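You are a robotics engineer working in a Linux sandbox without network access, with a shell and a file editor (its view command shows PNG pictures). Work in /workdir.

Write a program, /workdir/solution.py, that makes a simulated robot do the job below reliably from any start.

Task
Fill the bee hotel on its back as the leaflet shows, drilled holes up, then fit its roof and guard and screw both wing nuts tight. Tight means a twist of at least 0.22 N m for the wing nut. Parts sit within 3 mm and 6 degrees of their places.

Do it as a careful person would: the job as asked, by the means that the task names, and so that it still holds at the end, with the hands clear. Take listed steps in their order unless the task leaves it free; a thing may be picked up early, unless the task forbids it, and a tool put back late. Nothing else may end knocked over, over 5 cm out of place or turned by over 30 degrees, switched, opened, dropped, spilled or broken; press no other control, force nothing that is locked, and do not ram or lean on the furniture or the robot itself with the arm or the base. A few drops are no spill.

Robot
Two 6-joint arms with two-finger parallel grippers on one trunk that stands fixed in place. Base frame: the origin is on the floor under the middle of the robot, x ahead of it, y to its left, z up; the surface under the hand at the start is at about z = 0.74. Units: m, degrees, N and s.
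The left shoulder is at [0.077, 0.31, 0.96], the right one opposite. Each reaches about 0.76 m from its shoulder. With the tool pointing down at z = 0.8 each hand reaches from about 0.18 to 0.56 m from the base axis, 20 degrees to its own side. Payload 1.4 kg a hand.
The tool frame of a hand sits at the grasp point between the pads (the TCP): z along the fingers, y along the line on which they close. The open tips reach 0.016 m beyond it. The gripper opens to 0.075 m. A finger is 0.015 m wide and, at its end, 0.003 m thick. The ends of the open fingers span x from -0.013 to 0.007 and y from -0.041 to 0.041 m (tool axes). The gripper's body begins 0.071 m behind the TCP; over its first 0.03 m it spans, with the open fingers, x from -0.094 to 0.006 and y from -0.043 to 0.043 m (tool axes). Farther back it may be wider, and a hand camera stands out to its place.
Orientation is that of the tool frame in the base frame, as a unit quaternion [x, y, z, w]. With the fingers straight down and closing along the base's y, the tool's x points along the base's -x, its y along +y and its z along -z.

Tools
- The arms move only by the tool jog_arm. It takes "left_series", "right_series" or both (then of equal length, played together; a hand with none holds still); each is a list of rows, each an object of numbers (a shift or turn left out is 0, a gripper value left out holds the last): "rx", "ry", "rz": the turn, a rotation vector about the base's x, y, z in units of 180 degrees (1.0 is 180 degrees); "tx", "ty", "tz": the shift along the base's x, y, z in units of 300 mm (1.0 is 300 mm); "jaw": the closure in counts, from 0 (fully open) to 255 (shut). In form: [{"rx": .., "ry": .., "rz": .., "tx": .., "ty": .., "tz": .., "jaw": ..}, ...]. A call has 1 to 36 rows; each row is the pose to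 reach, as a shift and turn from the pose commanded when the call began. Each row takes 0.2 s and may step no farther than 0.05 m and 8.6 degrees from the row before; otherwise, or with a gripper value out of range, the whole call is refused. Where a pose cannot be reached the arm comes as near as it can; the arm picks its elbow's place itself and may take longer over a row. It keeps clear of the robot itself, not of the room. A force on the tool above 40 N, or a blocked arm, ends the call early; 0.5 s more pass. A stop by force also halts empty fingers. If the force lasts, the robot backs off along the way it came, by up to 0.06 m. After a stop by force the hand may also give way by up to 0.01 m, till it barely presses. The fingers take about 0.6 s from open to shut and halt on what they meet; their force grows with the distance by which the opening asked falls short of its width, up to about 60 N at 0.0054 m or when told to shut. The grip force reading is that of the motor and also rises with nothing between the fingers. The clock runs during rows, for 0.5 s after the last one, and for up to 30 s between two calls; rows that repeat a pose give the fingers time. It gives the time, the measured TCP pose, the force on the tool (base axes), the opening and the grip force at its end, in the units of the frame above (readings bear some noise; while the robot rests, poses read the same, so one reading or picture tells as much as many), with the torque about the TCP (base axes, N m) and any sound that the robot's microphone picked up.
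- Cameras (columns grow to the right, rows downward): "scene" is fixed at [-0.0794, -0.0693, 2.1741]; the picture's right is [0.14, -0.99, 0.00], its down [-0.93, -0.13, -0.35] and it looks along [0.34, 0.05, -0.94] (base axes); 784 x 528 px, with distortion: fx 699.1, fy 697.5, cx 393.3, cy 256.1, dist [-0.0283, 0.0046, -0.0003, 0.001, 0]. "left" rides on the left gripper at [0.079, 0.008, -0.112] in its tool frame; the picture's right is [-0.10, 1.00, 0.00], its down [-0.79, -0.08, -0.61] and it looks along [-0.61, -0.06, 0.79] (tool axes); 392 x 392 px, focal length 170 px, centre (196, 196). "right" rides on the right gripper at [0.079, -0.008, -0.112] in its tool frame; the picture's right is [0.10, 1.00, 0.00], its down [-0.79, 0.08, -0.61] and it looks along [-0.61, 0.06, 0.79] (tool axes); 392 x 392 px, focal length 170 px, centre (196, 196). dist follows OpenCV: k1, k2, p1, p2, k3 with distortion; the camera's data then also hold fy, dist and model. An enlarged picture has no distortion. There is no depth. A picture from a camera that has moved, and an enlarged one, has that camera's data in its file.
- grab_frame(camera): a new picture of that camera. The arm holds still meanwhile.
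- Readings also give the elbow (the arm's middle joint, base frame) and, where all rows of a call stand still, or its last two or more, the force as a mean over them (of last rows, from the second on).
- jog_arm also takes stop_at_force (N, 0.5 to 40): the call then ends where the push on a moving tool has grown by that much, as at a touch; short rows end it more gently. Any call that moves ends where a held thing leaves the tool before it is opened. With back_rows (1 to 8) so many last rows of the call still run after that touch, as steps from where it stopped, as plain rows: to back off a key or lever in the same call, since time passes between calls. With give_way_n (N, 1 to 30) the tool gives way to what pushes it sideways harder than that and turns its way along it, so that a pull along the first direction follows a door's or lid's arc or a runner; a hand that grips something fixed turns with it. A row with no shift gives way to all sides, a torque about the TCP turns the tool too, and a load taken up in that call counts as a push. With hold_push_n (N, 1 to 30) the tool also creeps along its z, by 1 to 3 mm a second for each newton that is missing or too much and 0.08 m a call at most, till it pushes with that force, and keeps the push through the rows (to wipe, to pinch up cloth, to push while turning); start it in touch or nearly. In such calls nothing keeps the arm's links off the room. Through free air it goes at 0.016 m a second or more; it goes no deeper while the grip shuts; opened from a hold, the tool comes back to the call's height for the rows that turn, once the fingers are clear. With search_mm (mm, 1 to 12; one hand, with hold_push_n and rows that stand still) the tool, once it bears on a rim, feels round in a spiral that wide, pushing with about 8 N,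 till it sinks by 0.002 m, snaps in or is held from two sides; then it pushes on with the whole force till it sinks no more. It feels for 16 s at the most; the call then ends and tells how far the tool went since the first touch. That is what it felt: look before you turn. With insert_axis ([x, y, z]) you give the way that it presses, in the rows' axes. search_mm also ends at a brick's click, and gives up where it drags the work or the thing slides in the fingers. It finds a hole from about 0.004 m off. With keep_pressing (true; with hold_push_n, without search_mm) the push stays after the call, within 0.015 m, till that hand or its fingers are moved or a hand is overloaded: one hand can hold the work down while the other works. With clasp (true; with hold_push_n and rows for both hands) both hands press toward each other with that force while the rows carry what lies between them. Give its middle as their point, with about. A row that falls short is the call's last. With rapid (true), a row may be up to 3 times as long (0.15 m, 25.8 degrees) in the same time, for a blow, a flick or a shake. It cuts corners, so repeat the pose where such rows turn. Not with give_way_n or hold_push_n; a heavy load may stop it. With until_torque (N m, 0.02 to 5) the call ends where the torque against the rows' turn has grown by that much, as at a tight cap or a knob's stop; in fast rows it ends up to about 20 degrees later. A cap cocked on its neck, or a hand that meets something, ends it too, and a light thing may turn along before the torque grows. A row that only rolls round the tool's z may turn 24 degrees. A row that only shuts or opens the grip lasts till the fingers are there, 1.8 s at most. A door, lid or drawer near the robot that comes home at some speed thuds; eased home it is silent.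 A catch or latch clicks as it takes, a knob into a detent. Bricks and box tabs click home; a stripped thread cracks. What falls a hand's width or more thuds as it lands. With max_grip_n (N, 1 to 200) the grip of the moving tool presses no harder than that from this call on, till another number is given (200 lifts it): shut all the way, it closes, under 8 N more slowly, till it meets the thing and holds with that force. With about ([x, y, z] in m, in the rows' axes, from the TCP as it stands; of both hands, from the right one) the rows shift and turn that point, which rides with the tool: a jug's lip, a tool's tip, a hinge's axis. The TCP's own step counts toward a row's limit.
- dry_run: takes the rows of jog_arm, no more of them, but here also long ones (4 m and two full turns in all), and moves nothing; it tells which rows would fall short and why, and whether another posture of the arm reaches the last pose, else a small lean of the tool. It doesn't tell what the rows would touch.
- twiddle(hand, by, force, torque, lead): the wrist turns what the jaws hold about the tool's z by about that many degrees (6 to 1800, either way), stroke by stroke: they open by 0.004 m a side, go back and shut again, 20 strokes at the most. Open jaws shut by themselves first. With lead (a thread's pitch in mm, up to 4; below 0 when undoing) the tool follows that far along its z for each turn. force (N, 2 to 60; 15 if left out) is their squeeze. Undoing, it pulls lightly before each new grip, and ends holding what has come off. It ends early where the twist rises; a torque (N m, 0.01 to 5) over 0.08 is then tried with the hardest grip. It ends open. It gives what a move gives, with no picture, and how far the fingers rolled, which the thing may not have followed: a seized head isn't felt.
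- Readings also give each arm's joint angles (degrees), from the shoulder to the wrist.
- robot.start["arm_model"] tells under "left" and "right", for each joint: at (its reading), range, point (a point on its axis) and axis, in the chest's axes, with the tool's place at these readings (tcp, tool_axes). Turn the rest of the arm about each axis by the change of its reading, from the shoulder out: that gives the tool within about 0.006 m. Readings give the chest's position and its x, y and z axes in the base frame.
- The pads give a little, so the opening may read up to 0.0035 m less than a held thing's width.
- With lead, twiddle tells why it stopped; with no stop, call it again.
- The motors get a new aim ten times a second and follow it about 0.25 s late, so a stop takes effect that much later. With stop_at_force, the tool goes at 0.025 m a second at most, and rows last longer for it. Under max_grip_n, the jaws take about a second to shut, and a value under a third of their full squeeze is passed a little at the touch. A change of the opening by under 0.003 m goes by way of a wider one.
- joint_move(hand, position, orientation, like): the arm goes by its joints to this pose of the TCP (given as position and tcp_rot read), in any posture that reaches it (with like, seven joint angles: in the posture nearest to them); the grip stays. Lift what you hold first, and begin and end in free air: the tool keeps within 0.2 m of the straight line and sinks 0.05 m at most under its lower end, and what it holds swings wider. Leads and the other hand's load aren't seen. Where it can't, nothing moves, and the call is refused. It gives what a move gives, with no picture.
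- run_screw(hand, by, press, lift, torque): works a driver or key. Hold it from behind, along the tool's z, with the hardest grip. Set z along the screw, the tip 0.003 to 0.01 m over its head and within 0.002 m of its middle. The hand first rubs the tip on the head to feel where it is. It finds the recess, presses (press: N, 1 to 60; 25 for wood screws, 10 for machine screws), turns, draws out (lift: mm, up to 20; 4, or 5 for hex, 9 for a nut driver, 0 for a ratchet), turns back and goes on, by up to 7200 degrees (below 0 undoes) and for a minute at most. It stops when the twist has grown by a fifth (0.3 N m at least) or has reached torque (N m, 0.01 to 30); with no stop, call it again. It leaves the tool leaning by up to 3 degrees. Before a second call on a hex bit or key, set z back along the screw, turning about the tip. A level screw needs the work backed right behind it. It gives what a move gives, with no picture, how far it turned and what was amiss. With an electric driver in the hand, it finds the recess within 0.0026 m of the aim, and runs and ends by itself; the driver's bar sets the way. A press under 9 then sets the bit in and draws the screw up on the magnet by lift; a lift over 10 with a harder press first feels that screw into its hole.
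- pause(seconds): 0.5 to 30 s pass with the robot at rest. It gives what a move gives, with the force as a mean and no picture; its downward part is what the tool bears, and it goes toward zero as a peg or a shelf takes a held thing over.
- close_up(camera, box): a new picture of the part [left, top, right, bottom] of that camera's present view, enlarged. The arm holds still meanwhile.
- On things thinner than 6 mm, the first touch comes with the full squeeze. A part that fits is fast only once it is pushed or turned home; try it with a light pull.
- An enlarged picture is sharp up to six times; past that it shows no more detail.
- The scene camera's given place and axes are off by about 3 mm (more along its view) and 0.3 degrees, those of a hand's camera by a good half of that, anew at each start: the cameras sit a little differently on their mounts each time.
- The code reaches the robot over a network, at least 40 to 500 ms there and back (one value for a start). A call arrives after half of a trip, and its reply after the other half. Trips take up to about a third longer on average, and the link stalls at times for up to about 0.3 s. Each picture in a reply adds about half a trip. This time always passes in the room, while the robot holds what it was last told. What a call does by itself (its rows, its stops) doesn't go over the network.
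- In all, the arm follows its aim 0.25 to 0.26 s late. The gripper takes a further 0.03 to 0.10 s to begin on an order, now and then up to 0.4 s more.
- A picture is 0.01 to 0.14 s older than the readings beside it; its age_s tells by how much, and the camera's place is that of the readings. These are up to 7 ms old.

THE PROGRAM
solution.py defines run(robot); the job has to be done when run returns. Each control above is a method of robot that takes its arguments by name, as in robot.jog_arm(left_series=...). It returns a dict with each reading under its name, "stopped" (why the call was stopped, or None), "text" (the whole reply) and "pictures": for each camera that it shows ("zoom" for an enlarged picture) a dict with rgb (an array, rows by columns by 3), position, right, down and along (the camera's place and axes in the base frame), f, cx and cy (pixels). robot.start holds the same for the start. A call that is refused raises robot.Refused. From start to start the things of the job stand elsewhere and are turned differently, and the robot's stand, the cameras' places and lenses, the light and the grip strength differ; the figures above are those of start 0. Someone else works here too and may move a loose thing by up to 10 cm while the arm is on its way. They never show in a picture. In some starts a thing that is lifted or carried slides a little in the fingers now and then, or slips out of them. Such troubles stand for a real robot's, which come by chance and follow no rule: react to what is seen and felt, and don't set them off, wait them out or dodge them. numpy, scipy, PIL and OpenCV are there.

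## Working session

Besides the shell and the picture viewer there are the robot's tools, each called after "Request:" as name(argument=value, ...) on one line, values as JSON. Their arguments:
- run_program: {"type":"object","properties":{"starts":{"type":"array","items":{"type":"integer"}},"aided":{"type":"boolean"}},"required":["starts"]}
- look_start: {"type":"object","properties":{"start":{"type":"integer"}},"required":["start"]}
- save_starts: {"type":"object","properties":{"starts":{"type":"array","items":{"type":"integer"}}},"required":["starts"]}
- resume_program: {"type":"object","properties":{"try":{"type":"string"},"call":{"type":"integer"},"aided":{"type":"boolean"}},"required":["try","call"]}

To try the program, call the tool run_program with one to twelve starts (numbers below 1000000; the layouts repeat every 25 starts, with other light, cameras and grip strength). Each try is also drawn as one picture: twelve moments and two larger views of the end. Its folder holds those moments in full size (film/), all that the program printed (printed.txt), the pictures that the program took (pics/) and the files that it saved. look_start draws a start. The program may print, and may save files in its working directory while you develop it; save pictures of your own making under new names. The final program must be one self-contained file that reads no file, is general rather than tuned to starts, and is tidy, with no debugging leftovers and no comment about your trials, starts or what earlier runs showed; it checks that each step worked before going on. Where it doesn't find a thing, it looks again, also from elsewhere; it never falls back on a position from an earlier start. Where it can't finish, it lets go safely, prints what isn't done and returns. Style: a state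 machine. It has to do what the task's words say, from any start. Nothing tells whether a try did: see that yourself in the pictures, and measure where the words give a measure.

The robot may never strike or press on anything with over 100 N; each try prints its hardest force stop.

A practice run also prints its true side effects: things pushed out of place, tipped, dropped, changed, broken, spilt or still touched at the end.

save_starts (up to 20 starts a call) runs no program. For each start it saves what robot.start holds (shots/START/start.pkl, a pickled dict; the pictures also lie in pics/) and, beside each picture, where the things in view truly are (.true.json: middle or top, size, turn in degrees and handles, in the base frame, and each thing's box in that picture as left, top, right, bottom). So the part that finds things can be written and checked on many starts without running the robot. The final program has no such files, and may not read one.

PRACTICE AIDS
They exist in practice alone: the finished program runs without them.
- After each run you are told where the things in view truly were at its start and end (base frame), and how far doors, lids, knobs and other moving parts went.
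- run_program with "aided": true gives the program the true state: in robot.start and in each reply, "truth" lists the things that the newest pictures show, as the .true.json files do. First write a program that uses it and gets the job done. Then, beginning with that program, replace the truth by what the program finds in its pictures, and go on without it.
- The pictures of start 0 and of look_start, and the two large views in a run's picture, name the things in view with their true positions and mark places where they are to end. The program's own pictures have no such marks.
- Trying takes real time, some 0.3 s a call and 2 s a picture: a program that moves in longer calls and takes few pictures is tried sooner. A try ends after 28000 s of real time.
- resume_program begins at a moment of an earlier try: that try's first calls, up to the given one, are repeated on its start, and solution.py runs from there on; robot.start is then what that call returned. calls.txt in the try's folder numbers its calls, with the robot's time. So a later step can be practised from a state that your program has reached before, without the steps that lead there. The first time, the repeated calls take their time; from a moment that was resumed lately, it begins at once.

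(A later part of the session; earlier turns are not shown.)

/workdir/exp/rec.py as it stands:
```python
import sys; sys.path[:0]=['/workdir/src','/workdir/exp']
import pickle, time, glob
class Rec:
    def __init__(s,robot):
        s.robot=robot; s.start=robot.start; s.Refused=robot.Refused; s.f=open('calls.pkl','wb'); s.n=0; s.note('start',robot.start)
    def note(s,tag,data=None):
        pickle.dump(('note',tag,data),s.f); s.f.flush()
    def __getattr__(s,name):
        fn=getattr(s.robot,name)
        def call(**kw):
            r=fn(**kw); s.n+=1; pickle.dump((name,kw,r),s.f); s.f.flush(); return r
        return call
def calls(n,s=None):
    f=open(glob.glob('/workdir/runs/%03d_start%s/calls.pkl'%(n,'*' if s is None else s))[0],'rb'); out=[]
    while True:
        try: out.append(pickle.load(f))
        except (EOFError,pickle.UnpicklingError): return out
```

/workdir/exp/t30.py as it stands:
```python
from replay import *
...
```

```bash
cd /workdir; cat src/handle.py src/job.py
```

```text
from scout import *

SHAKE_ROOM, STEP, PAST, PRESS = 0.012, 0.022, 0.004, 0.007
SEARCH_RADII = (0.005, 0.008, 0.006)
LIGHT_GRIP = 5
NUT_GRIP, NUT_GAP, PITCH = 0.019, 0.046, 0.001
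SEAT_TWIST, FINAL_TWIST, TIGHT = 0.15, 0.7, 0.42


class Handler:
    """The moves by which things are picked up, fitted, set down and screwed."""

    def __init__(self, crew, scout):
        self.crew, self.world, self.scout = crew, crew.world, scout

    def hover(self, arm, T, thing, gap):
        """A pose above the grip at T from which the open fingers can slide onto the thing."""
        spheres = arm.spheres(gap)
        lift = thing.corners[:, 2].max() + SHAKE_ROOM - lowest(T, spheres[spheres[:, 2] > 0])
        ways = [(share, (1 - share) * way_out(T) - share * T[:3, 2]) for share in (0, 0.4, 0.8)]
        options = [(share + 60 * abs(more), shifted(T, way / way[2] * (lift + more)))
                   for share, way in ways for more in (0, 0.01, 0.02, -0.008)]
        poses = np.array([hand for _, hand in options])
        costs = self.world.crowding(poses, spheres, self.world.without(), thing)[0] + [cost for cost, _ in options]
        costs[joint_margin(arm.joints(poses)) < 1.5] = np.inf
        if not np.isfinite(costs).any():
            raise Setback(f"the {thing.kind.name} can't be approached")
        return poses[np.argmin(costs)]

    def approach(self, transfer):
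        """Bring the open fingers around the thing; False if it is no longer there."""
        arm, thing = transfer.arm, transfer.thing
        for _ in range(3):
            planned = transfer.T
            above = self.hover(arm, planned, thing, transfer.gap)
            if norm(difference(above, arm.T)) > 0.05 or arm is not self.crew.active or abs(arm.gap - transfer.gap) > 0.002:
                self.crew.go(arm, arm.joints(above), gap=transfer.gap)
            arm.settle(above, 0.003)
            if not self.scout.glance(arm, thing):
                return False
            if norm((transfer.T - planned)[:3, 3]) < 0.004:
                break
        arm.glide(transfer.T @ inv(planned) @ above, transfer.T, 0.045)
        return True

    def grasp(self, transfer):
        """Shut the fingers and lift the thing clear of its pegs. A skewed pinch is light until the thing is free to turn."""
        arm, thing, grip = transfer.arm, transfer.thing, transfer.grip
        skewed = not np.allclose(transfer.hand, grip.T)
        arm.shut(LIGHT_GRIP if skewed else thing.kind.squeeze)
        if not -0.0045 < arm.gap - grip.width < (0.016 if skewed else 0.003):
            raise Setback(f"the fingers missed the {thing.kind.name}")
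        miss = difference(inv(arm.T) @ thing.T @ transfer.frame, inv(transfer.hand))
        spin = turn(Y, math.degrees(miss[4]))
        point = apply(inv(arm.T) @ thing.T @ transfer.frame, transfer.hand[:3, 3]) * (1, 0, 1)
        self.world.take(thing)
        arm.take(Load(thing, pose(spin, point) @ inv(grip.T), grip.width))
        arm.glide(arm.T, shifted(arm.T, 0.028 * Z), 0.03 if skewed else 0.05, rest=False)
        if skewed:
            arm.shut(thing.kind.squeeze)

    def let_go(self, arm, gap, lift, seat=None):
        """Hand the weight over, open without springing aside, and draw the fingers off."""
        thing, arm.load.weight = arm.load.thing, 0.0
        arm.push(0)
        thing.seat = seat
        self.world.put(thing, arm.held()[0].T if seat is None else self.world.one(CASE).T @ seat)
        arm.open(gap)
        arm.glide(arm.T, shifted(arm.T, lift * way_out(arm.T)), 0.05, rest=False)

    def lower(self, arm, place, line, top, goal):
        """Lower the load along a line of tool poses, feeling for the way in where it catches; False if it stays stuck."""
        def height():
            return goal + (arm.T - line(goal))[2, 3]

        level, searches = top, 0
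        while level > goal:
            mark = max([goal - PAST, level - STEP] + [catch - PRESS for catch in place.catches if catch - PRESS < level - 0.001])
            arm.glide(line(min(level, height())), line(mark), 0.025, rest=False)
            caught = [catch for catch in place.catches if mark < catch and abs(height() - catch) < 0.003]
            if not caught and height() < max(mark + PRESS, goal + 0.003):
                level = mark
            elif searches and height() < min(goal + 0.012, place.catches[-1] - 0.004):
                break
            elif searches < len(SEARCH_RADII):
                level = height()
                arm.wiggle(line(level - 0.004), SEARCH_RADII[searches])
                searches += 1
            else:
                arm.push(0)
                arm.glide(arm.T, line(top), 0.03, rest=False)
                return False
        return True

    def insert(self, arm, release):
        """Steer the load over its place by sight and lower it; False if it or the case has moved and a new plan is due."""
        place, load, case = release.place, arm.load, self.world.one(CASE)
        top = place.entry + LOOK_HEIGHT
        goal = apply(inv(case.T) @ release.T, load.thing.shape.middle)[2] - apply(place.T, load.thing.shape.middle)[2]
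        seat = shifted(inv(case.T) @ release.T, -goal * Z)

        def line(height):
            return case.T @ shifted(seat, height * Z) @ inv(load.T)

        planned = line(top)
        high = max(height for height in top + vec(0, 0.01, 0.02) if height == top or joint_margin(arm.joints(line(height))) > 2)
        self.crew.go(arm, arm.joints(line(high)), STILL)
        foot = load.thing.shape.corners[load.thing.shape.corners[:, 2] < 0.005]
        for attempt in range(3):
            if not self.scout.see_hotel(arm):
                self.scout.search_hotel(arm)
                return False
            self.scout.see_load(arm)
            change = difference(line(top), planned)
            if norm(change[:3]) > 0.015 or norm(change[3:]) > 0.07:
                return False
            error = np.linalg.norm((apply(arm.T @ load.T, foot) - apply(case.T @ seat, foot))[:, :2], axis=1).max()
            if attempt and error < 0.8 * place.play or attempt == 2:
                break
            arm.settle(line(top), 0.01, 1)
        if not self.lower(arm, place, line, top, goal):
            load.misfits += 1
            raise Setback(f"the {place.kind.name} did not go in")
        self.let_go(arm, release.gap, min(0.045, top - goal + 0.02), seat)
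        return True

    def set_down(self, arm, release):
        """Set the load down on the table; False if it has moved in the fingers and a new plan is due."""
        load, planned = arm.load, release.T @ inv(arm.load.T)
        self.crew.go(arm, arm.joints(shifted(planned, (HOVER - 0.005) * Z)))
        arm.settle(shifted(planned, (HOVER - 0.01) * Z), 0.004)
        self.scout.see_load(arm)
        goal = release.T @ inv(load.T)
        if norm(difference(goal, planned)[3:]) > 0.12 or joint_margin(arm.joints(goal)) < 1:
            return False
        arm.glide(shifted(goal, (HOVER - 0.01) * Z), shifted(goal, -PAST * Z), 0.025)
        self.let_go(arm, release.gap, HOVER - 0.005)
        self.world.move(load.thing, shifted(release.T, (load.thing.T - release.T)[:3, 3] * (1, 1, 0)))
        return True

    def tighten(self, arm):
        """Press the hotel down and twist with the wrist; True once the nut holds against it, False if it turns on."""
        clockwise = MIRROR[arm.side]
        arm.shut(60)
        arm.push(8)
        for count in range(25):
            arm.push(15, FINAL_TWIST)
            twist = clockwise * (arm.aim - arm.sag - arm.q)[5] * STIFFNESS[5]
            if twist > TIGHT or clockwise * arm.q[5] > 100 or count > 5 and twist < SEAT_TWIST:
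                break
        arm.push(8)
        arm.push(0)
        return twist > TIGHT

    def screw(self, nut):
        """Run a nut down its stud by half turns, then tighten it; False if it isn't on the stud."""
        arm = min(self.crew.arms, key=lambda arm: norm((nut.middle - ARM_BASE[arm.side])[:2]))

        def hand(roll, height):
            return pose(tool_axes(heading(nut.middle - ARM_BASE[arm.side]), 0, -roll), nut.T[:3, 3] + (NUT_GRIP + height) * Z)

        def rolled(start, end, height, step):
            return arm.led([hand(roll, height) for roll in np.linspace(start, end, math.ceil(abs(end - start) / step) + 1)])

        self.crew.go(arm, arm.joints(hand(0, 0.036)), STILL, NUT_GAP)
        if not self.scout.see_hotel(arm):
            self.scout.search_hotel(arm)
            raise Setback("the case has been moved")
        seen = self.scout.see_part(arm, nut, (0.001, 0.005), range(0, 180, 15))
        if seen.quality < 0.42:
            return False
        height = float(np.clip((seen.T - nut.T)[2, 3], 0, 0.006))
        roll = wrap(heading(nut.middle - ARM_BASE[arm.side]) - heading(seen.T[:, 0]) + 12, 180) - 12
        arm.settle(hand(roll, 0.036), 0.002)
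        self.scout.see_hotel(arm)
        arm.glide(hand(roll, 0.036), hand(roll, height), 0.04)
        for _ in range(22):
            arm.shut(NUT.squeeze)
            if abs(arm.gap - 0.0135) > 0.003:
                raise Setback("the fingers missed the wing nut")
            end = 90
            if not arm.play(rolled(roll, end, height - 0.003, 7.5), until_torque=SEAT_TWIST):
                if self.tighten(arm):
                    arm.open(0.03)
                    arm.glide(arm.T, shifted(arm.T, 0.035 * Z), 0.05, rest=False)
                    return True
                end = wrap(heading(nut.middle - ARM_BASE[arm.side]) - heading(-arm.T[:, 0]))
            height, roll = max(height - PITCH * (end - roll) / 360, 0), end - 180 if end > 75 else end
            arm.open(NUT_GAP)
            if roll != end:
                arm.play(rolled(end, roll, height + 0.001, 20), rapid=True)
                arm.play([arm.aim] * 2)
        raise Setback("the wing nut does not get tight")
from handle import *
import enum

MOST_SETBACKS, MOST_SURVEYS, MOST_MOVES, MOST_MISFITS = 12, 4, 16, 3


class State(enum.Enum):
    CALIBRATE = enum.auto()
    SURVEY = enum.auto()
    CHOOSE = enum.auto()
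    INSPECT = enum.auto()
    PICK = enum.auto()
    CARRY = enum.auto()
    VERIFY = enum.auto()
    SCREW = enum.auto()
    SEARCH = enum.auto()
    RECOVER = enum.auto()
    FINISH = enum.auto()
    END = enum.auto()


class Job:
    """The state machine. Each state is a method of its name that does one step and gives the next state."""

    def __init__(self, robot):
        self.robot, self.world = robot, World()
        self.crew = Crew(robot, self.world)
        self.scout = Scout(self.crew)
        self.handler = Handler(self.crew, self.scout)
        self.planner = Planner(self.world, self.crew.arms)
        self.places, self.tries = list(PLACES), collections.Counter()
        self.state, self.resume = State.CALIBRATE, None
        self.thing = self.transfer = self.release = self.sites = self.lost = None

    def run(self):
        while self.state is not State.END:
            try:
                self.state = getattr(self, self.state.name.lower())()
            except (Setback, self.robot.Refused) as trouble:
                self.state = self.setback(trouble)

    def spent(self, what, most):
        """Count one more try of this sort for the part that is due; True once there were too many."""
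        self.tries[what] += 1
        return self.tries[what] > most

    def setback(self, trouble):
        print(f"{self.state.name.lower()}: {trouble}")
        if self.state is State.FINISH:
            return State.END
        if self.state is not State.RECOVER:
            self.resume = self.state
        arm = self.crew.active
        if isinstance(trouble, Slip):
            self.lose(arm.held()[0])
            arm.load = None
        elif self.state is State.PICK:
            self.planner.shun(self.transfer.T)
        elif self.state is State.CARRY and self.release is not None:
            self.planner.shun(self.release.T @ inv(arm.load.T) if arm.load else arm.T)
        return State.FINISH if self.spent("setbacks", MOST_SETBACKS) else State.RECOVER

    def lose(self, body):
        """The thing in work is not where it was taken to be; `body` is where it was last."""
        self.lost = Body(body.shape, shifted(body.T, (TABLE + 0.02 - body.middle[2]) * Z))
        if self.thing.kind is CASE:
            self.world.put(self.thing, levelled(body.T, TABLE))
        else:
            self.world.forget(self.thing)
        return State.SEARCH

    def wanted(self):
        return collections.Counter(place.kind for place in self.places)

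    def advance(self):
        self.places.pop(0)
        self.tries.clear()
        return State.CHOOSE if self.places else State.FINISH

    def calibrate(self):
        for arm in self.crew.arms:
            arm.jump(arm.station(*PARK))
        self.crew.active = None
        self.scout.calibrate()
        return State.SURVEY

    def survey(self):
        if self.spent("surveys", MOST_SURVEYS):
            return State.FINISH
        self.scout.survey(self.wanted())
        return State.CHOOSE

    def search(self):
        if self.thing.kind is CASE:
            self.scout.search_hotel(self.crew.nearest(self.lost.middle))
        else:
            self.scout.search(self.lost, self.wanted())
        self.lost = None
        return State.SURVEY if self.world.missing(self.wanted())[self.thing.kind] else State.CHOOSE

    def plan(self, things):
        """The next transfer toward the part that is due: of the case, of that part, or of something in the way."""
        case, self.sites = self.world.one(CASE), self.planner.better_sites()
        transfer = self.sites and self.planner.best([case], sites=self.sites)
        self.world.reserve(transfer.release.T if transfer else case.T)
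        if transfer is None:
            self.sites = None
            transfer = self.planner.best(things or self.world.loose(self.places[0].kind), self.places[0])
        for _ in range(3):
            if transfer is not None and transfer.blockers:
                transfer = self.planner.best(transfer.blockers[:1])
        return transfer if transfer is not None and not transfer.blockers else None

    def choose(self):
        if self.spent("moves", MOST_MOVES):
            return State.FINISH
        large = [kind for kind in (ROOF, GUARD) if self.world.missing(self.wanted())[kind]]
        self.transfer = None if large else self.plan(None)
        if self.transfer is None:
            return State.SURVEY
        self.thing = self.transfer.thing
        return State.INSPECT

    def inspect(self):
        if self.thing.kind is CASE:
            self.scout.search_hotel(self.transfer.arm)
        elif not self.scout.inspect(self.transfer.arm, self.thing):
            return self.lose(self.thing)
        self.transfer = self.plan([self.thing] if self.thing.kind is self.places[0].kind else None)
        return State.PICK if self.transfer is not None and self.transfer.thing is self.thing else State.CHOOSE

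    def pick(self):
        if not self.handler.approach(self.transfer):
            self.planner.shun(self.transfer.T)
            return State.CHOOSE
        self.handler.grasp(self.transfer)
        return State.CARRY

    def carry(self):
        arm, self.release = self.crew.active, None
        if self.spent("carries", 2 * MOST_MOVES):
            return State.FINISH
        due = self.thing.kind is self.places[0].kind and self.sites is None and arm.load.misfits < MOST_MISFITS
        options = self.planner.options(arm, self.thing, self.places[0] if due else None, self.sites)
        release = self.planner.release(arm, self.thing, inv(arm.load.T), arm.load.width, options)
        if release.T is None:
            raise Setback(f"there is no place for the {self.thing.kind.name}")
        self.release = release
        if release.place is None:
            return State.CHOOSE if self.handler.set_down(arm, release) else State.CARRY
        return State.VERIFY if self.handler.insert(arm, release) else State.CARRY

    def verify(self):
        arm, part = self.crew.active, self.thing
        if part.kind is NUT:
            return State.SCREW
        arm.play([arm.aim] * 3)
        self.scout.see_hotel(arm)
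        seen = self.scout.see_part(arm, part, (0, 0.005, 0.01, 0.015, 0.02, 0.026))
        if seen.quality > PLAUSIBLE and seen.middle[2] - part.middle[2] > 0.003:
            part.T, part.seat = seen.T, None
            raise Setback(f"the {part.kind.name} is not right down")
        return self.advance()

    def screw(self):
        return self.advance() if self.handler.screw(self.thing) else self.lose(self.thing)

    def recover(self):
        """Free the hand and draw it up, then take up the work again."""
        arm = self.crew.active
        if arm is not None:
            if arm.load is None:
                arm.open(min(arm.gap + RELEASE_GAP, FULL_GAP))
            up = rise(arm, arm.q, arm.outline(), UNSEEN_TOP + 0.02)
            arm.play(arm.timed([arm.command(q) for q in up], 0.25))
            if arm.load is not None:
                return State.CARRY
        if self.lost is not None:
            return State.SEARCH
        return self.resume if self.resume in (State.CALIBRATE, State.SURVEY, State.SCREW) else State.CHOOSE

    def finish(self):
        """Report what is left to do, put down what is still in the hand, and clear the table of the arms."""
        left = ", ".join(f"{count} x {kind.name}" for kind, count in self.wanted().items())
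        print(f"Not done: {left}." if left else "The bee hotel is filled, and its roof, guard and nuts are on.")
        arm = self.crew.active
        if arm is not None and arm.load is not None:
            thing = arm.load.thing
            options = self.planner.options(arm, thing, None, self.sites)
            release = self.planner.release(arm, thing, inv(arm.load.T), arm.load.width, options)
            if release.T is None or not self.handler.set_down(arm, release):
                arm.glide(arm.T, shifted(arm.T, (TABLE - arm.held()[0].corners[:, 2].min()) * Z), 0.03)
                self.handler.let_go(arm, min(arm.gap + RELEASE_GAP, FULL_GAP), HOVER)
        elif arm is not None:
            arm.open(min(arm.gap + RELEASE_GAP, FULL_GAP))
        self.crew.park()
        return State.END


def run(robot):
    Job(robot).run()
```

```bash
cd /workdir; cat exp/devrun.py exp/replay.py exp/lg.py exp/t30.py exp/sub.py
```

```text
# development wrapper: logs, overlays, state pickles, resume
import os; os.environ['OMP_NUM_THREADS']='1'; os.environ['OPENBLAS_NUM_THREADS']='1'
import sys; sys.path[:0]=['/workdir/src','/workdir/exp']
import pickle,time,glob,fcntl,traceback,functools
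import job as J, scout as S, handle as H, kinds as K, arm as A, find as F, planner as P, fit as FT
from job import *
from rec import Rec,calls
cv2.setNumThreads(1); np.set_printoptions(precision=1,suppress=True,linewidth=200)
KINDS={k.name:k for k in vars(K).values() if isinstance(k,Kind)}
OBJ={('kind',n):k for n,k in KINDS.items()}; OBJ.update({('shape',n):k.shape for n,k in KINDS.items()}); OBJ.update({('place',i):p for i,p in enumerate(PLACES)})
IDS={id(o):k for k,o in OBJ.items()}
class Pk(pickle.Pickler):
    def persistent_id(s,o): return ('robot',0) if o is G.robot else IDS.get(id(o))
class Up(pickle.Unpickler):
    def persistent_load(s,k): return G.robot if k[0]=='robot' else OBJ[tuple(k)]
class G: robot=None; log=None; job=None; view=None; base=0; pics=True; fits=[]
def mm(d): return np.round(d*np.repeat([1000,57.3],3),1)
def log(*a): print(*a,file=G.log,flush=True)
def clock(): return max(a.reply['clock'] for a in G.job.crew.arms)
def ncall(): return G.base+G.robot.n
def draw(v,bodies,others=(),scale=1.5,col=(0,255,255)):
    im=cv2.resize(v.rgb,None,fx=scale,fy=scale,interpolation=cv2.INTER_CUBIC)
    for b in bodies:
        try: Pt,_,_=visible_edges(v,b,[o for o in others if o is not b])
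        except Exception: continue
        for u in v.project(apply(b.T,Pt)): cv2.circle(im,(int((u[0]+.5)*scale*16-8),int((u[1]+.5)*scale*16-8)),12,col,-1,cv2.LINE_AA,4)
    return im
def snap(tag,v,bodies,others=()):
    if G.pics: cv2.imwrite('ov/%04d_%s.jpg'%(ncall(),tag),draw(v,bodies,others)[...,::-1],[1,88])
def where(t): return '%s (%.3f %.3f %.3f) yaw %.0f tilt %.0f'%(t.kind.name,*t.middle,heading(t.T[:,0]),angle_between(t.T[:3,2],Z))
def wrap_(cls,name):
    def deco(f):
        orig=getattr(cls,name); setattr(cls,name,lambda *a,**k:f(orig,*a,**k))
    return deco
@wrap_(Arm,'view')
def _(o,s,d): G.view=o(s,d); return G.view
def _fit(*a,**k): f=FT.fit_edges(*a,**k); G.fits.append(f); G.fits=G.fits[-30:]; return f
S.fit_edges=_fit
@wrap_(Scout,'glance')
def _(o,s,arm,t):
    T=t.T; r=o(s,arm,t); f=G.fits[-1]; log('    glance',ncall(),'q%.2f'%f.quality,mm(difference(f.T,T))); snap('glance',G.view,[f],s.world.solids(t)); return r
@wrap_(Scout,'see_hotel')
def _(o,s,arm):
    t=s.world.landmark(); T=t.T; r=o(s,arm); f=G.fits[-1]; G.hotel='hotel %d q%.2f %s'%(ncall(),f.quality,mm(difference(f.T,T)))
    if not arm.load or not r: log('    '+G.hotel)
    snap('hotel',G.view,[f],s.world.solids(t)+arm.held()); return r
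@wrap_(Scout,'see_load')
def _(o,s,arm):
    T=arm.load.gripped; r=o(s,arm); b=arm.held()[0]; rel=G.job.release; e=''
    if rel is not None and rel.place:
        c=s.world.one(CASE).T; foot=b.middle-b.T[:3,2]*np.sign(b.T[2,2])*b.shape.half[2]; want=apply(rel.place.T,b.shape.middle*(1,1,0))
        e='foot %s'%((apply(inv(c),foot)-want)*1000)
    log('   ',getattr(G,'hotel',''),'load q%.2f'%r,mm(difference(arm.load.T,T)),'SLID' if arm.load.gripped is not T else '',e); G.hotel=''; snap('load',G.view,[b],s.world.solids()); return r
@wrap_(Scout,'see_part')
def _(o,s,arm,t,*a):
    f=o(s,arm,t,*a); log('    part',ncall(),'q%.2f'%f.quality,mm(difference(f.T,t.T))); snap('part',G.view,[f],s.world.solids(t)); return f
@wrap_(Finder,'again')
def _(o,s,t,*a):
    f=o(s,t,*a); log('    again',ncall(),'q%.2f'%f.quality,len(s.views),mm(np.r_[f.middle-t.middle,difference(f.T,t.T)[3:]]))
    for k,v in enumerate(s.views[:3] if len(s.views)<9 else []): snap('again%d'%k,v,[f])
    return f
@wrap_(Scout,'add')
def _(o,s,finder,w):
    before=list(s.world.things); t0=time.process_time(); o(s,finder,w)
    log('    found',', '.join('%s(%.3f %.3f t%.0f q%.2f)'%(t.kind.name.split()[-1],*t.middle[:2],angle_between(t.T[:3,2],Z),t.quality) for t in s.world.things if t not in before or t.kind in FIXED[1:] and len(finder.views)>9),'missing',{k.name:n for k,n in s.world.missing(w).items()},'%.0fs'%(time.process_time()-t0))
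    if G.pics:
        p=finder.plan(TRAY+.03); im=np.clip((p.colour**2-.02)*300,0,255).astype(np.uint8)
        for t in s.world.known():
            for u in ((apply(t.T,t.shape.points)[:,:2]-p.low)/p.cell).astype(int): cv2.circle(im,(int(u[1]),int(u[0])),0,(0,255,255))
        cv2.imwrite('ov/%04d_plan.jpg'%ncall(),im[::-1,::-1,::-1])
_cal=S.calibrate
def cal(f):
    r=_cal(f)
    if len({x.arm for x in f})>1: log('    calib',r[1],*[(a.side,a.offsets,a.shift*1000) for a in G.job.crew.arms])
    return r
S.calibrate=cal
@wrap_(Job,'plan')
def _(o,s,things):
    t0=time.process_time(); t=o(s,things)
    if t is None: log('    plan NONE')
    elif s.state is State.INSPECT or t.thing is not s.thing:
        rel=t.release; log('    plan',t.arm.side[0],where(t.thing),'r%.2f lean %.0f skew %.0f gap %.0f ->'%(norm((t.thing.middle-ARM_BASE[t.arm.side])[:2]),lean_of(t.T),math.degrees(norm(difference(t.hand,t.grip.T)[3:])),t.gap*1e3),'place' if rel.place else 'spot (%.2f %.2f) yaw %.0f tilt %.0f'%(*rel.T[:2,3],heading(rel.T[:,0]),angle_between(rel.T[:3,2],Z)),'lean %.0f cost %.1f %.1fs'%(lean_of(rel.T@t.grip.T),t.cost,time.process_time()-t0))
    return t
@wrap_(Handler,'grasp')
def _(o,s,t):
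    e=mm(difference(t.arm.T,t.T))
    try: o(s,t)
    finally: log('    grasp',ncall(),e,'gap %.1f of %.1f'%(t.arm.gap*1e3,t.grip.width*1e3),'sag',t.arm.sag)
@wrap_(Handler,'lower')
def _(o,s,arm,place,line,top,goal):
    G.trace=[]; G.line=(line,goal)
    try: r=o(s,arm,place,line,top,goal)
    finally: G.line=None
    log('    lower',ncall(),'goal %.0f'%(goal*1e3),'ok' if r else 'STUCK',' '.join(G.trace)); return r
G.line=None
for nm in ('glide','wiggle'):
    def mk(nm):
        def f(o,s,*a,**k):
            o(s,*a,**k)
            if G.line:
                line,goal=G.line; c=G.job.world.one(CASE).T; b=s.load.thing.shape; pt=np.r_[b.middle[:2],b.middle[2]-b.half[2]*np.sign((s.T@s.load.T)[2,2])]
                d=c[:3,:3].T@(apply(s.T@s.load.T,pt)-apply(line(goal)@s.load.T,pt))*1000; G.trace.append('%s(%.1f %.1f %.0f)'%('w' if nm=='wiggle' else '',d[0],d[1],d[2]+goal*1000))
        return f
    wrap_(Arm,nm)(mk(nm))
@wrap_(Handler,'tighten')
def _(o,s,arm):
    q=arm.q[5]; n=ncall(); G.tw=[]; r=o(s,arm); log('    tighten',n,r,'q6 %.0f -> %.0f'%(q,arm.q[5]),' '.join(G.tw)); G.tw=None; return r
G.tw=None
@wrap_(Arm,'push')
def _(o,s,f,t=0.0):
    o(s,f,t)
    if G.tw is not None and t: G.tw.append('%.2f'%(MIRROR[s.side]*(s.aim-s.sag-s.q)[5]*STIFFNESS[5]))
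@wrap_(Arm,'read')
def _(o,s,r):
    o(s,r)
    if G.log and r is not G.robot.start:
        for l in r['text'].split('\n'):
            if any(w in l for w in ('sound','heard','stopped','out of reach')): log('      !',ncall(),l[:170])
@wrap_(Job,'setback')
def _(o,s,t): log('  SETBACK',ncall(),type(t).__name__,t); return o(s,t)
@wrap_(Finder,'sole')
def _(o,s,*a): hold_lock(s); return o(s,*a)
G.lock=None
def hold_lock(finder):
    if len(finder.views)>9 and G.lock is None: G.lock=open('/tmp/lock%d'%(os.getpid()%2),'w'); fcntl.flock(G.lock,fcntl.LOCK_EX)
class Stop(Exception): pass
def load_state(name,n):
    return Up(open('/workdir/runs/%s/st/%04d.pkl'%(name,n),'rb')).load()
def main(robot,resume=None,stop=None,edit=None):
    G.robot=Rec(robot); G.log=open('log.txt','w'); os.makedirs('ov',exist_ok=True); os.makedirs('st',exist_ok=True)
    if resume: G.job=load_state(*resume); G.base=resume[1]
    else: G.job=Job(G.robot)
    if edit: edit(G.job)
    last=[None]
    def enter(name):
        def f(o,s):
            if G.lock: G.lock.close(); G.lock=None
            if last[0]!=ncall(): last[0]=ncall(); Pk(open('st/%04d.pkl'%ncall(),'wb')).dump(s)
            if name!='choose' or True: log('%s %d t%.0f cpu%.0f #%d'%(name.upper(),ncall(),clock(),time.process_time(),len(PLACES)-len(s.places)))
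            if stop and stop(s) or os.path.exists('/workdir/STOP') or os.path.exists('STOP'): raise Stop
            return o(s)
        return f
    for st in State:
        if st is not State.END: wrap_(Job,st.name.lower())(enter(st.name.lower()))
    try: G.job.run()
    except Stop: print('stopped')
    except Exception: log(traceback.format_exc()); print(traceback.format_exc()[-500:])
    log('END',ncall(),'t%.0f cpu%.0f'%(clock(),time.process_time()))
from devrun import *
import devrun
from ana import sheet
np.set_printoptions(precision=1,suppress=True,linewidth=200)
class Replay:
    class Refused(Exception): pass
    def __init__(s,name,n):
        f=open('/workdir/runs/%s/calls.pkl'%name,'rb'); s.C=[]
        while True:
            try: s.C.append(pickle.load(f))
            except Exception: break
        s.start=s.C[0][2]; s.C=[c for c in s.C if c[0]!='note']; s.base=min(int(x[:4]) for x in os.listdir('/workdir/runs/%s/st'%name)); s.n=n
    def __getattr__(s,name):
        def call(**kw):
            c=s.C[s.n-s.base]; s.n+=1
            assert c[0]==name,(name,c[0],s.n); return c[2]
        return call
def state(name,n):
    G.robot=Replay(name,n); G.job=load_state(name,n); G.log=sys.stdout; G.pics=False; return G.job
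def seek(j,n):
    """bring the arms' readings to just before call n (1-based)"""
    R=G.robot
    for k in range(R.n,n-1):
        c=R.C[k-R.base]
        if 'left_position' in c[2]:
            for a in j.crew.arms:
                if c[0]!='jog_arm' or a.side+'_series' in c[1]: lg,G.log=G.log,None; a.read(c[2]); G.log=lg
    R.n=n-1
import sys,re
run=sys.argv[1]; a=int(sys.argv[2]) if len(sys.argv)>2 else 0; b=int(sys.argv[3]) if len(sys.argv)>3 else 9999; full=len(sys.argv)>4
n=0; out=[]
for l in open('/workdir/runs/%s/log.txt'%run):
    l=l.rstrip(); m=re.match(r'([A-Z]+) (\d+) t(\d+)',l)
    if m:
        n=int(m[2])
        if a<=n<=b and m[1] not in ('INSPECT','PICK','VERIFY','CARRY') or full and a<=n<=b: out.append('%s %s t%s'%m.groups())
        continue
    if not a<=n<=b: continue
    l=re.sub(r'\s+',' ',l).replace('[ ','[').replace('-0. ','0 ').replace('. ',' ').replace('.]',']')
    if not full:
        l=re.sub(r' sag .*','',l); l=re.sub(r'(hotel \d+ q\S+) \[.*?\]',r'\1',l)
        if l.startswith(' plan') and out and any(o[:18]==l[:18] for o in out[-2:]): out=[o for k,o in enumerate(out) if not(k>=len(out)-2 and o[:18]==l[:18])]
    out.append(l[:260] if 'found' not in l else (l if full else ' found .. '+l[l.index('missing'):]))
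s=''
for o in out: s+=('\n' if o[0]!=' ' or o.startswith((' plan',' SETB',' lower',' tight')) else ' |')+o.strip()
print(s)
from replay import *
import resource
print('base',rss())
name=sys.argv[1]
n=min(int(l.split()[1]) for l in open('/workdir/runs/%s/log.txt'%name) if l.startswith('SURVEY'))
j=state(name,n); G.robot.C=G.robot.C[:115]; import gc; gc.collect(); print('loaded',rss())
def sub(f,*pairs):
    f='/workdir/'+f; s=open(f).read()
    for a,b in zip(pairs[::2],pairs[1::2]):
        assert s.count(a)>=1,(f,a)
        s=s.replace(a,b)
    open(f,'w').write(s)
```

```bash
cd /workdir; cat exp/srch.py; cat exp/rec.py; for s in 7 26 10; do grep -a -i -E "try|exp" runs/027_start$s/log.txt | cut -c1-200 | head -30; done
```

```text
from devrun import *
import random
def experiment(s,arm,release,until):
    place,load,case=release.place,arm.load,s.world.one(CASE)
    seat=inv(case.T)@release.T; hc=0.06; top=0.069
    def line(h,off=(0,0,0),R=np.eye(3)):
        T=turned(shifted(seat,vec(off[0],off[1],h)),turn(Z,off[2])@R,vec(off[0],off[1],FLOOR+h))
        return case.T@T@inv(load.T)
    def state():
        T=inv(case.T)@arm.T@load.T@inv(seat); p=apply(T,(0,0,FLOOR)); return p[0]*1e3,p[1]*1e3,(p[2]-FLOOR)*1e3,heading(T[:,0]),-math.degrees(T[2,0])
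    def fmt(): return '(%.1f %.1f %.0f y%.1f p%.1f)'%state()
    def H(): return state()[2]/1e3
    s.crew.go(arm,arm.joints(line(0.1)),STILL); s.scout.see_hotel(arm); s.scout.see_load(arm); arm.settle(line(0.09),0.01,1); s.scout.see_hotel(arm); arm.settle(line(0.09),0.01,1)
    arm.glide(line(0.09),line(top),0.025)
    rng=random.Random(os.getcwd()); names=['spiral','raster','tap','peck','tilt','builtin']; n=0
    G.pics=False
    while clock()<until:
        name=names[n%len(names)]; n+=1
        if name=='builtin' and n>13: continue
        a=rng.uniform(0,2*math.pi); off=vec(0.0012*math.cos(a),rng.choice([-1,1])*rng.uniform(0.001,0.0025),rng.gauss(0,.2))
        arm.play(arm.timed([arm.command(arm.joints(line(top,off)))])+[arm.command(arm.joints(line(top,off)))]*3)
        lg,G.log=G.log,open('/dev/null','w'); ok=s.scout.see_hotel(arm); G.log=lg
        arm.settle(line(top,off),0.01,1); t0=clock(); tr=[]
        def inside(h0): tr.append(fmt()); return H()<h0-0.0025
        if name!='tilt':
            arm.glide(line(top,off),line(hc-0.007,off),0.025,rest=False); h0=H(); tr.append(fmt())
        else: h0=hc
        if h0<hc-0.0035: res='direct'
        else:
            res='fail'
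            if name=='spiral':
                for R in (0.005,0.008,0.011):
                    arm.wiggle(line(h0-0.004,off),R)
                    if inside(h0): res='ok'; break
            elif name=='raster':
                for A in (0.006,0.009,0.012):
                    ss=np.linspace(0,1,37)
                    arm.play(arm.led([line(h0-0.004,off+vec(0.003*math.sin(2*math.pi*u),A*math.sin(2*math.pi*4.5*u),0)) for u in ss]))
                    if inside(h0): res='ok'; break
            elif name=='tap':
                for rep in range(3):
                    P=[line(h0-0.005,off)]
                    for k in range(7):
                        r=0.003*math.sqrt((k+.5+rep/3)/7); an=2.4*k+rep*2; o=off+vec(r*math.cos(an)*.7,r*math.sin(an),0)
                        P+=[line(h0+0.0005,o),line(h0+0.0005,o),line(h0-0.006,o),line(h0-0.006,o),line(h0-0.006,o)]
                    arm.play(arm.led(P))
                    if inside(h0): res='ok'; break
            elif name=='peck':
                last=line(h0-0.006,off)
                for k in range(10):
                    r=0.003*math.sqrt((k+1)/10); an=2.4*k+1.57; o=off+vec(r*math.cos(an)*.7,r*math.sin(an),0)
                    P=[last]+[line(h0+h,o) for h in (0.004,0.004,0.0,-0.003,-0.006,-0.006)]; last=P[-1]; arm.play(arm.led(P))
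                    if inside(h0): res='ok'; break
            elif name=='tilt':
                for way in (1,-1):
                    R=turn(X,-way*10)@turn(Y,way*2.0); o=off+vec(-way*0.0015,-way*0.0025,0); o2=off+vec(way*0.004,way*0.008,0)
                    arm.glide(arm.T,line(hc+0.006,o,R),0.03,rest=False); arm.glide(line(hc+0.006,o,R),line(hc-0.004,o,R),0.02,rest=False); tr.append(fmt())
                    P=[between(line(hc-0.004,o,R),line(hc-0.004,o2,R),u) for u in np.linspace(0,1,6)]+[between(line(hc-0.004,o2,R),line(hc-0.007,(o2+off)/2),u) for u in np.linspace(0,1,9)]+[line(hc-0.007,off)]*2
                    arm.play(arm.led(P))
                    if inside(hc-0.001): res='ok'; break
            elif name=='builtin':
                arm.read(G.robot.jog_arm(**{arm.side+'_series':[{}]*6},hold_push_n=4,search_mm=5,insert_axis=[0,0,-1])); log('      ',arm.reply['stopped'],[l[:200] for l in arm.reply['text'].split('\n') if 'search' in l or 'felt' in l or 'touch' in l])
                if inside(h0): res='ok'
                arm.read(G.robot.jog_arm(**{arm.side+'_series':[dict(tz=k*0.02) for k in range(1,18)]})); arm.jump(arm.command(arm.joints(line(0.11)))); 
                arm.settle(line(0.09),0.01,1); s.scout.see_hotel(arm); arm.settle(line(0.09),0.01,1); arm.glide(line(0.09),line(top),0.025)
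        t1=clock()
        if name!='builtin' or res=='direct':
            h=H(); arm.glide(line(h-0.003),line(h-0.009),0.025,rest=False); tr.append('then'+fmt())
            arm.push(0); arm.glide(arm.T,line(top),0.03,rest=False)
        log('  TRIAL',name,res,'%.0fs'%(t1-t0),'off',np.round(off*[1e3,1e3,1],1),' '.join(tr))
        if n%6==0: G.pics=True; s.scout.see_load(arm); G.pics=False
    raise Stop
def skipper(most):
    """after too many setbacks, leave the part out"""
    @wrap_(Job,'choose')
    def _(o,s):
        if s.tries['setbacks']>most or s.tries['moves']>6 or s.tries['surveys']>1:
            log('  SKIP',s.places[0].kind.name)
            if s.advance() is State.FINISH: return State.FINISH
        return o(s)
import sys; sys.path[:0]=['/workdir/src','/workdir/exp']
import pickle, time, glob
class Rec:
    def __init__(s,robot):
        s.robot=robot; s.start=robot.start; s.Refused=robot.Refused; s.f=open('calls.pkl','wb'); s.n=0; s.note('start',robot.start)
    def note(s,tag,data=None):
        pickle.dump(('note',tag,data),s.f); s.f.flush()
    def __getattr__(s,name):
        fn=getattr(s.robot,name)
        def call(**kw):
            r=fn(**kw); s.n+=1; pickle.dump((name,kw,r),s.f); s.f.flush(); return r
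        return call
def calls(n,s=None):
    f=open(glob.glob('/workdir/runs/%03d_start%s/calls.pkl'%(n,'*' if s is None else s))[0],'rb'); out=[]
    while True:
        try: out.append(pickle.load(f))
        except (EOFError,pickle.UnpicklingError): return out
```

```bash
cd /workdir; for s in 7 26 10; do echo == $s; grep -a -E "TRIAL (spiral|raster)" runs/027_start$s/log.txt | cut -c1-230 | head -14; done; for s in 0 52 78 4 36 30 56 33 59; do grep -a "lower" runs/027_start$s/log.txt | grep -a "w(" | cut -c1-260; done
```

```text
== 7
  TRIAL spiral ok 10s off [ 0.2 -1.9  0.1] (1.1 -0.6 59 y0.1 p-0.2) (-0.0 -0.2 54 y0.3 p0.1) then(0.2 -0.0 46 y0.2 p-0.1)
  TRIAL raster ok 18s off [-1.2  2.  -0.3] (-0.8 0.9 59 y-0.4 p-0.1) (1.2 4.2 60 y-0.7 p-0.2) (2.7 -1.3 55 y-0.4 p-0.7) then(0.8 -0.7 45 y-0.0 p-0.4)
  TRIAL spiral ok 10s off [-1.   2.   0.2] (-0.4 2.6 59 y0.1 p-0.2) (-0.7 0.4 52 y0.3 p-0.0) then(0.8 -0.2 43 y0.2 p-0.3)
  TRIAL raster ok 18s off [-0.4  2.1 -0. ] (0.5 1.9 59 y0.0 p-0.2) (0.3 1.9 60 y-0.3 p-0.1) (0.9 -0.3 54 y0.1 p-0.2) then(0.3 -0.5 44 y0.2 p-0.2)
  TRIAL spiral ok 19s off [-0.9  1.2  0.3] (0.2 0.3 58 y0.4 p-0.1) (1.2 0.7 56 y0.3 p-0.4) (1.1 0.1 53 y0.2 p-0.4) then(1.4 0.3 47 y0.3 p-0.5)
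  TRIAL raster ok 10s off [-0.9 -1.5  0.1] (0.5 1.1 57 y0.1 p-0.6) (1.5 -1.0 53 y0.3 p-0.4) then(1.7 -1.1 46 y0.2 p-0.3)
  TRIAL spiral direct 2s off [ 0.7  1.1 -0. ] (0.6 -0.5 52 y-0.1 p0.0) then(0.6 -0.5 42 y-0.0 p-0.0)
  TRIAL raster ok 10s off [ 1.2 -1.7 -0.3] (1.4 -0.3 58 y-0.2 p-0.2) (0.5 -1.0 53 y0.1 p0.2) then(0.8 -0.2 44 y0.0 p-0.1)
  TRIAL spiral ok 11s off [ 0.2 -1.9  0.1] (0.1 -2.0 59 y0.1 p0.0) (-0.0 -1.1 55 y-0.0 p0.1) then(0.5 -0.4 47 y-0.0 p-0.1)
  TRIAL raster ok 10s off [-1.2  2.  -0.3] (-0.6 1.5 59 y-0.5 p-0.0) (0.2 -0.0 54 y-0.1 p0.1) then(0.3 0.1 45 y-0.0 p-0.1)
== 26
  TRIAL spiral ok 10s off [ 0.7 -1.1 -0.2] (-0.7 0.0 58 y-0.1 p0.3) (-0.8 -1.9 52 y-0.3 p0.1) then(-0.4 -1.0 43 y0.1 p0.1)
  TRIAL raster ok 27s off [ 0.2  1.  -0.1] (0.2 1.0 59 y-0.1 p0.1) (0.1 2.4 60 y-0.1 p0.1) (0.4 6.9 60 y-0.3 p-0.0) (0.3 0.0 54 y0.0 p-0.0) then(0.3 -0.8 45 y0.0 p-0.2)
  TRIAL spiral fail 27s off [ 0.3  1.6 -0.3] (0.8 2.2 59 y-0.3 p-0.1) (0.4 4.9 59 y-0.5 p0.1) (-1.9 4.7 58 y-0.6 p0.7) (-3.3 4.4 58 y-0.6 p0.8) then(-4.4 4.9 57 y-0.3 p1.1)
  TRIAL raster direct 2s off [ 1.2 -2.1  0.1] (0.0 -2.1 53 y0.3 p0.1) then(0.2 -0.8 44 y0.2 p0.2)
  TRIAL spiral fail 27s off [-1.1  1.1  0.1] (-1.6 2.4 59 y0.1 p0.1) (-2.0 3.6 59 y0.2 p0.2) (-3.6 4.4 58 y-0.2 p0.6) (-3.9 4.3 58 y0.0 p0.7) then(-5.1 4.3 57 y-0.0 p1.2)
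  TRIAL raster direct 2s off [-1.  -1.9 -0.1] (-0.5 -0.8 56 y-0.1 p-0.2) then(-0.4 -0.5 48 y-0.1 p-0.1)
  TRIAL spiral fail 26s off [0.7 1.7 0. ] (0.5 2.1 58 y0.1 p-0.0) (0.4 4.8 58 y-0.2 p0.0) (-3.6 4.6 57 y-0.2 p1.1) (-4.3 4.3 57 y-0.1 p1.3) then(-4.9 4.7 55 y-0.2 p1.6)
  TRIAL raster ok 26s off [ 1.2  2.2 -0.3] (0.8 2.1 59 y-0.3 p0.1) (1.5 5.6 59 y-0.6 p-0.1) (2.3 7.0 59 y-0.3 p-0.2) (1.1 -0.2 53 y-0.2 p0.1) then(0.6 -1.0 42 y-0.1 p-0.1)
  TRIAL spiral ok 18s off [-1.1 -1.8  0.2] (-1.5 -1.9 58 y0.3 p0.2) (-1.7 -0.9 58 y0.3 p0.3) (0.0 -1.9 52 y0.2 p-0.2) then(0.6 -1.1 42 y0.1 p-0.2)
  TRIAL raster fail 27s off [-1.1  1.   0. ] (-0.9 1.3 58 y0.0 p-0.0) (-1.5 5.0 58 y-0.2 p0.2) (-3.0 4.9 58 y-0.1 p0.6) (-3.7 5.9 58 y-0.1 p0.7) then(-4.6 5.7 57 y-0.1 p0.9)
== 10
  TRIAL spiral ok 10s off [-0.2  2.4 -0.1] (1.1 1.9 57 y0.2 p-0.1) (0.5 -0.1 54 y0.1 p0.1) then(0.3 -0.6 45 y0.0 p-0.0)
  TRIAL raster direct 2s off [-0.6 -2.3 -0.1] (-1.3 -1.4 51 y-0.3 p0.1) then(-1.1 -0.2 38 y-0.1 p0.2)
  TRIAL spiral ok 10s off [-0.2  2.4 -0.1] (0.4 2.0 57 y0.0 p0.0) (0.3 1.5 53 y0.1 p0.0) then(0.2 0.5 44 y0.1 p0.0)
  TRIAL raster fail 28s off [-0.6 -2.3 -0.1] (-1.3 -4.3 58 y-0.3 p0.1) (0.0 -1.5 58 y0.0 p-0.1) (-0.2 -0.4 57 y0.1 p0.0) (0.2 -2.7 57 y-0.4 p0.0) then(0.7 -4.0 57 y-0.2 p-0.0)
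  TRIAL spiral ok 10s off [ 1.2  2.5 -0.2] (-1.2 2.5 59 y-0.4 p0.2) (-0.5 1.3 53 y-0.1 p0.2) then(-0.7 0.3 53 y-0.2 p0.1)
  TRIAL raster direct 2s off [ 0.2  1.7 -0.1] (0.3 0.9 53 y0.1 p0.2) then(0.6 0.7 53 y0.1 p0.1)
  TRIAL spiral ok 10s off [ 1.2 -1.4  0.1] (-1.0 -1.1 60 y-0.1 p0.2) (1.4 -5.5 55 y-0.2 p-0.2) then(1.6 -5.7 52 y0.2 p-0.1)
  TRIAL raster direct 2s off [-1.1  1.8  0.1] (-0.6 0.6 53 y0.4 p-0.0) then(-1.4 0.5 44 y0.4 p0.1)
  TRIAL spiral direct 2s off [-1.1  1.1  0.2] (-0.5 1.0 54 y0.3 p0.0) then(-0.6 0.8 50 y0.3 p0.0)
  TRIAL raster ok 18s off [-0.7 -2.   0.3] (-3.1 -3.7 61 y0.3 p0.5) (-2.5 -3.3 60 y0.5 p0.4) (0.2 -4.6 56 y0.2 p-0.2) then(0.1 -5.6 51 y0.1 p-0.1)
  TRIAL spiral ok 11s off [-0.6 -2.4  0.2] (1.4 5.0 65 y0.7 p-0.5) (-0.1 5.7 57 y0.3 p-0.1) then(0.9 6.0 47 y0.4 p-0.3)
  TRIAL raster direct 2s off [ 1.2 -2.4  0.2] (-1.1 6.2 54 y0.4 p0.2) then(0.0 6.4 47 y0.4 p0.0)
    lower 205 goal -0 ok (1.4 1.4 61) w(0.4 0.1 54) (-0.0 -0.2 53) (0.7 0.2 29) (0.4 -0.1 7) (-0.1 -0.1 1)
    lower 315 goal -0 ok (-0.6 0.0 55) (-0.4 0.5 48) (-0.8 1.0 45) w(1.2 0.3 40) (1.1 0.3 22) (1.1 0.5 0) (1.0 0.0 -5)
    lower 290 goal -0 STUCK (0.9 -0.0 53) (1.2 -0.5 46) (0.6 -1.9 45) w(3.8 -1.1 46) (3.1 -2.4 44) w(4.6 -1.5 46) (4.4 -2.0 45) w(3.8 -1.0 46) (2.9 -2.5 44) (0.9 0.3 73)
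    lower 362 goal 6 ok (-2.2 -0.2 12) (-0.2 -1.4 10) w(-0.2 -0.7 4) (-0.2 -1.0 7) (0.0 -1.3 4)
    lower 237 goal -0 ok (0.3 0.7 55) (0.3 0.8 47) (-2.7 2.3 44) w(0.7 0.5 40) (0.6 0.6 21) (0.7 0.5 -1) (0.9 0.2 -4)
```

```bash
cd /workdir; for s in 0 52 78 4 36 30 56 33 59 7 26 10; do awk '/plan [lr]/{k=$3" "$4} /^    part /{print k, $0}' runs/027_start$s/log.txt | sed -E 's/ +/ /g' | awk '{printf "%s %s %s | ", substr($2,1,6), $5, $0 ~ /\[/ ? substr($0,index($0,"[")) : ""}' | cut -c1-900; echo; done
```

```text
divide q0.91 [ 0.7 0.7 0.8 -0. 0.1 -0.3] | divide q0.95 [ 0.1 0.3 -0.5 0.1 0. 0. ] | cane q0.97 [ 0.5 -0. -1.6 -0.4 -0.6 0. ] | cane q0.95 [ 0.5 0.3 -1.4 -0.2 -0.5 0. ] | tube q0.88 [ 0.9 -0.1 -1.1 -0.2 -0.5 0. ] | tube q0.84 [ 0.5 -1. -1.6 -0.2 -0.2 -0. ] | tube q0.84 [ 0.2 0.2 -1.2 -0.4 -0.3 0. ] | tube q0.83 [ 0.1 0.2 -1.1 0.1 -0.3 0. ] | block q0.94 [-0.1 0.7 4.1 -1.5 -0.3 -0.1] | 

divide q0.87 [-0.3 -0.3 -0.4 0.2 0.5 0.1] | divide q0.98 [-0.1 0.3 0.2 -0.2 -0.2 -0. ] | cane q0.91 [-0.3 0.6 -1.2 0.3 -0.5 0. ] | cane q0.93 [ 0.3 -0.1 -0.6 0.4 0. 0. ] | tube q0.79 [-0.1 -0.6 -1.6 0. -0. 0. ] | tube q0.68 [-0.7 0.6 -1. -0.2 0. 0. ] | tube q0.77 [ 0. -0.6 -1.3 -0.2 -0.1 0. ] | tube q0.86 [ 0.1 -0.5 -1.2 0.2 -0.1 0. ] | block q0.91 [-0.4 0. 1.4 -0.4 -1.2 0.1] | 


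divide q0.84 [-0. 0. -0.5 -0.3 -0. 0.2] | divide q0.95 [-0.1 0.3 2.9 0. -0.2 0.3] | cane q0.89 [ 0.1 -0.6 -0.3 0.1 -0.3 -0. ] | cane q0.87 [ 0.4 0.2 -0.6 -0.2 -0.4 0. ] | tube q0.75 [ 0.3 -0.2 -1.6 -0.1 0.3 0. ] | tube q0.78 [ 0.2 -0. -1.1 -0.3 -0.5 0. ] | tube q0.79 [ 0.6 0.2 -1.5 -0.1 -0.1 0. ] | tube q0.74 [ 0. 0.6 -0.2 -0. -0.4 -0. ] | 


block q0.88 [-0.5 -0.1 1.4 -0.1 -0.2 -0. ] | log q0.97 [ 0.3 -1. 1.6 0.2 -0.1 0. ] | (0.538 q0.93 [-0.6 0.8 -8.2 0. 0.5 0.3] | (0.435 q0.86 [-0. 0.1 0.1 -0. 0.2 0.1] | nut q0.62 [-0.1 -0.9 3.5 1.5 -0. -0.8] | 

block q0.86 [-0.4 0.9 1.3 -0.2 -0.2 0.2] | log q0.91 [-0.2 0.6 1.1 0.2 -0.5 0. ] | (0.661 q0.61 [-1.5 -1.1 -2.3 -0.4 1.2 -0.1] | (0.421 q0.86 [-0.1 -0. 0. 0.1 0.2 -0. ] | nut q0.65 [ 0.5 -0.4 2.9 0.9 0.1 0.6] | 

block q0.99 [ 0.6 0.4 1.4 -0.6 1.2 -0.2] | log q0.91 [ 0.3 -0.4 1. 0.4 -0.4 -0. ] | (0.606 q0.87 [-0.4 0.6 -7.6 -0.1 -1.1 0.4] | (0.419 q0.91 [-0.1 0.1 0.2 -0. 0. 0. ] | nut q0.59 [ 0.9 -0.5 4.2 0.7 0.2 -0.6] | nut q0.65 [ 0.1 0. 4.2 -0.9 0.2 -0.6] | 
```

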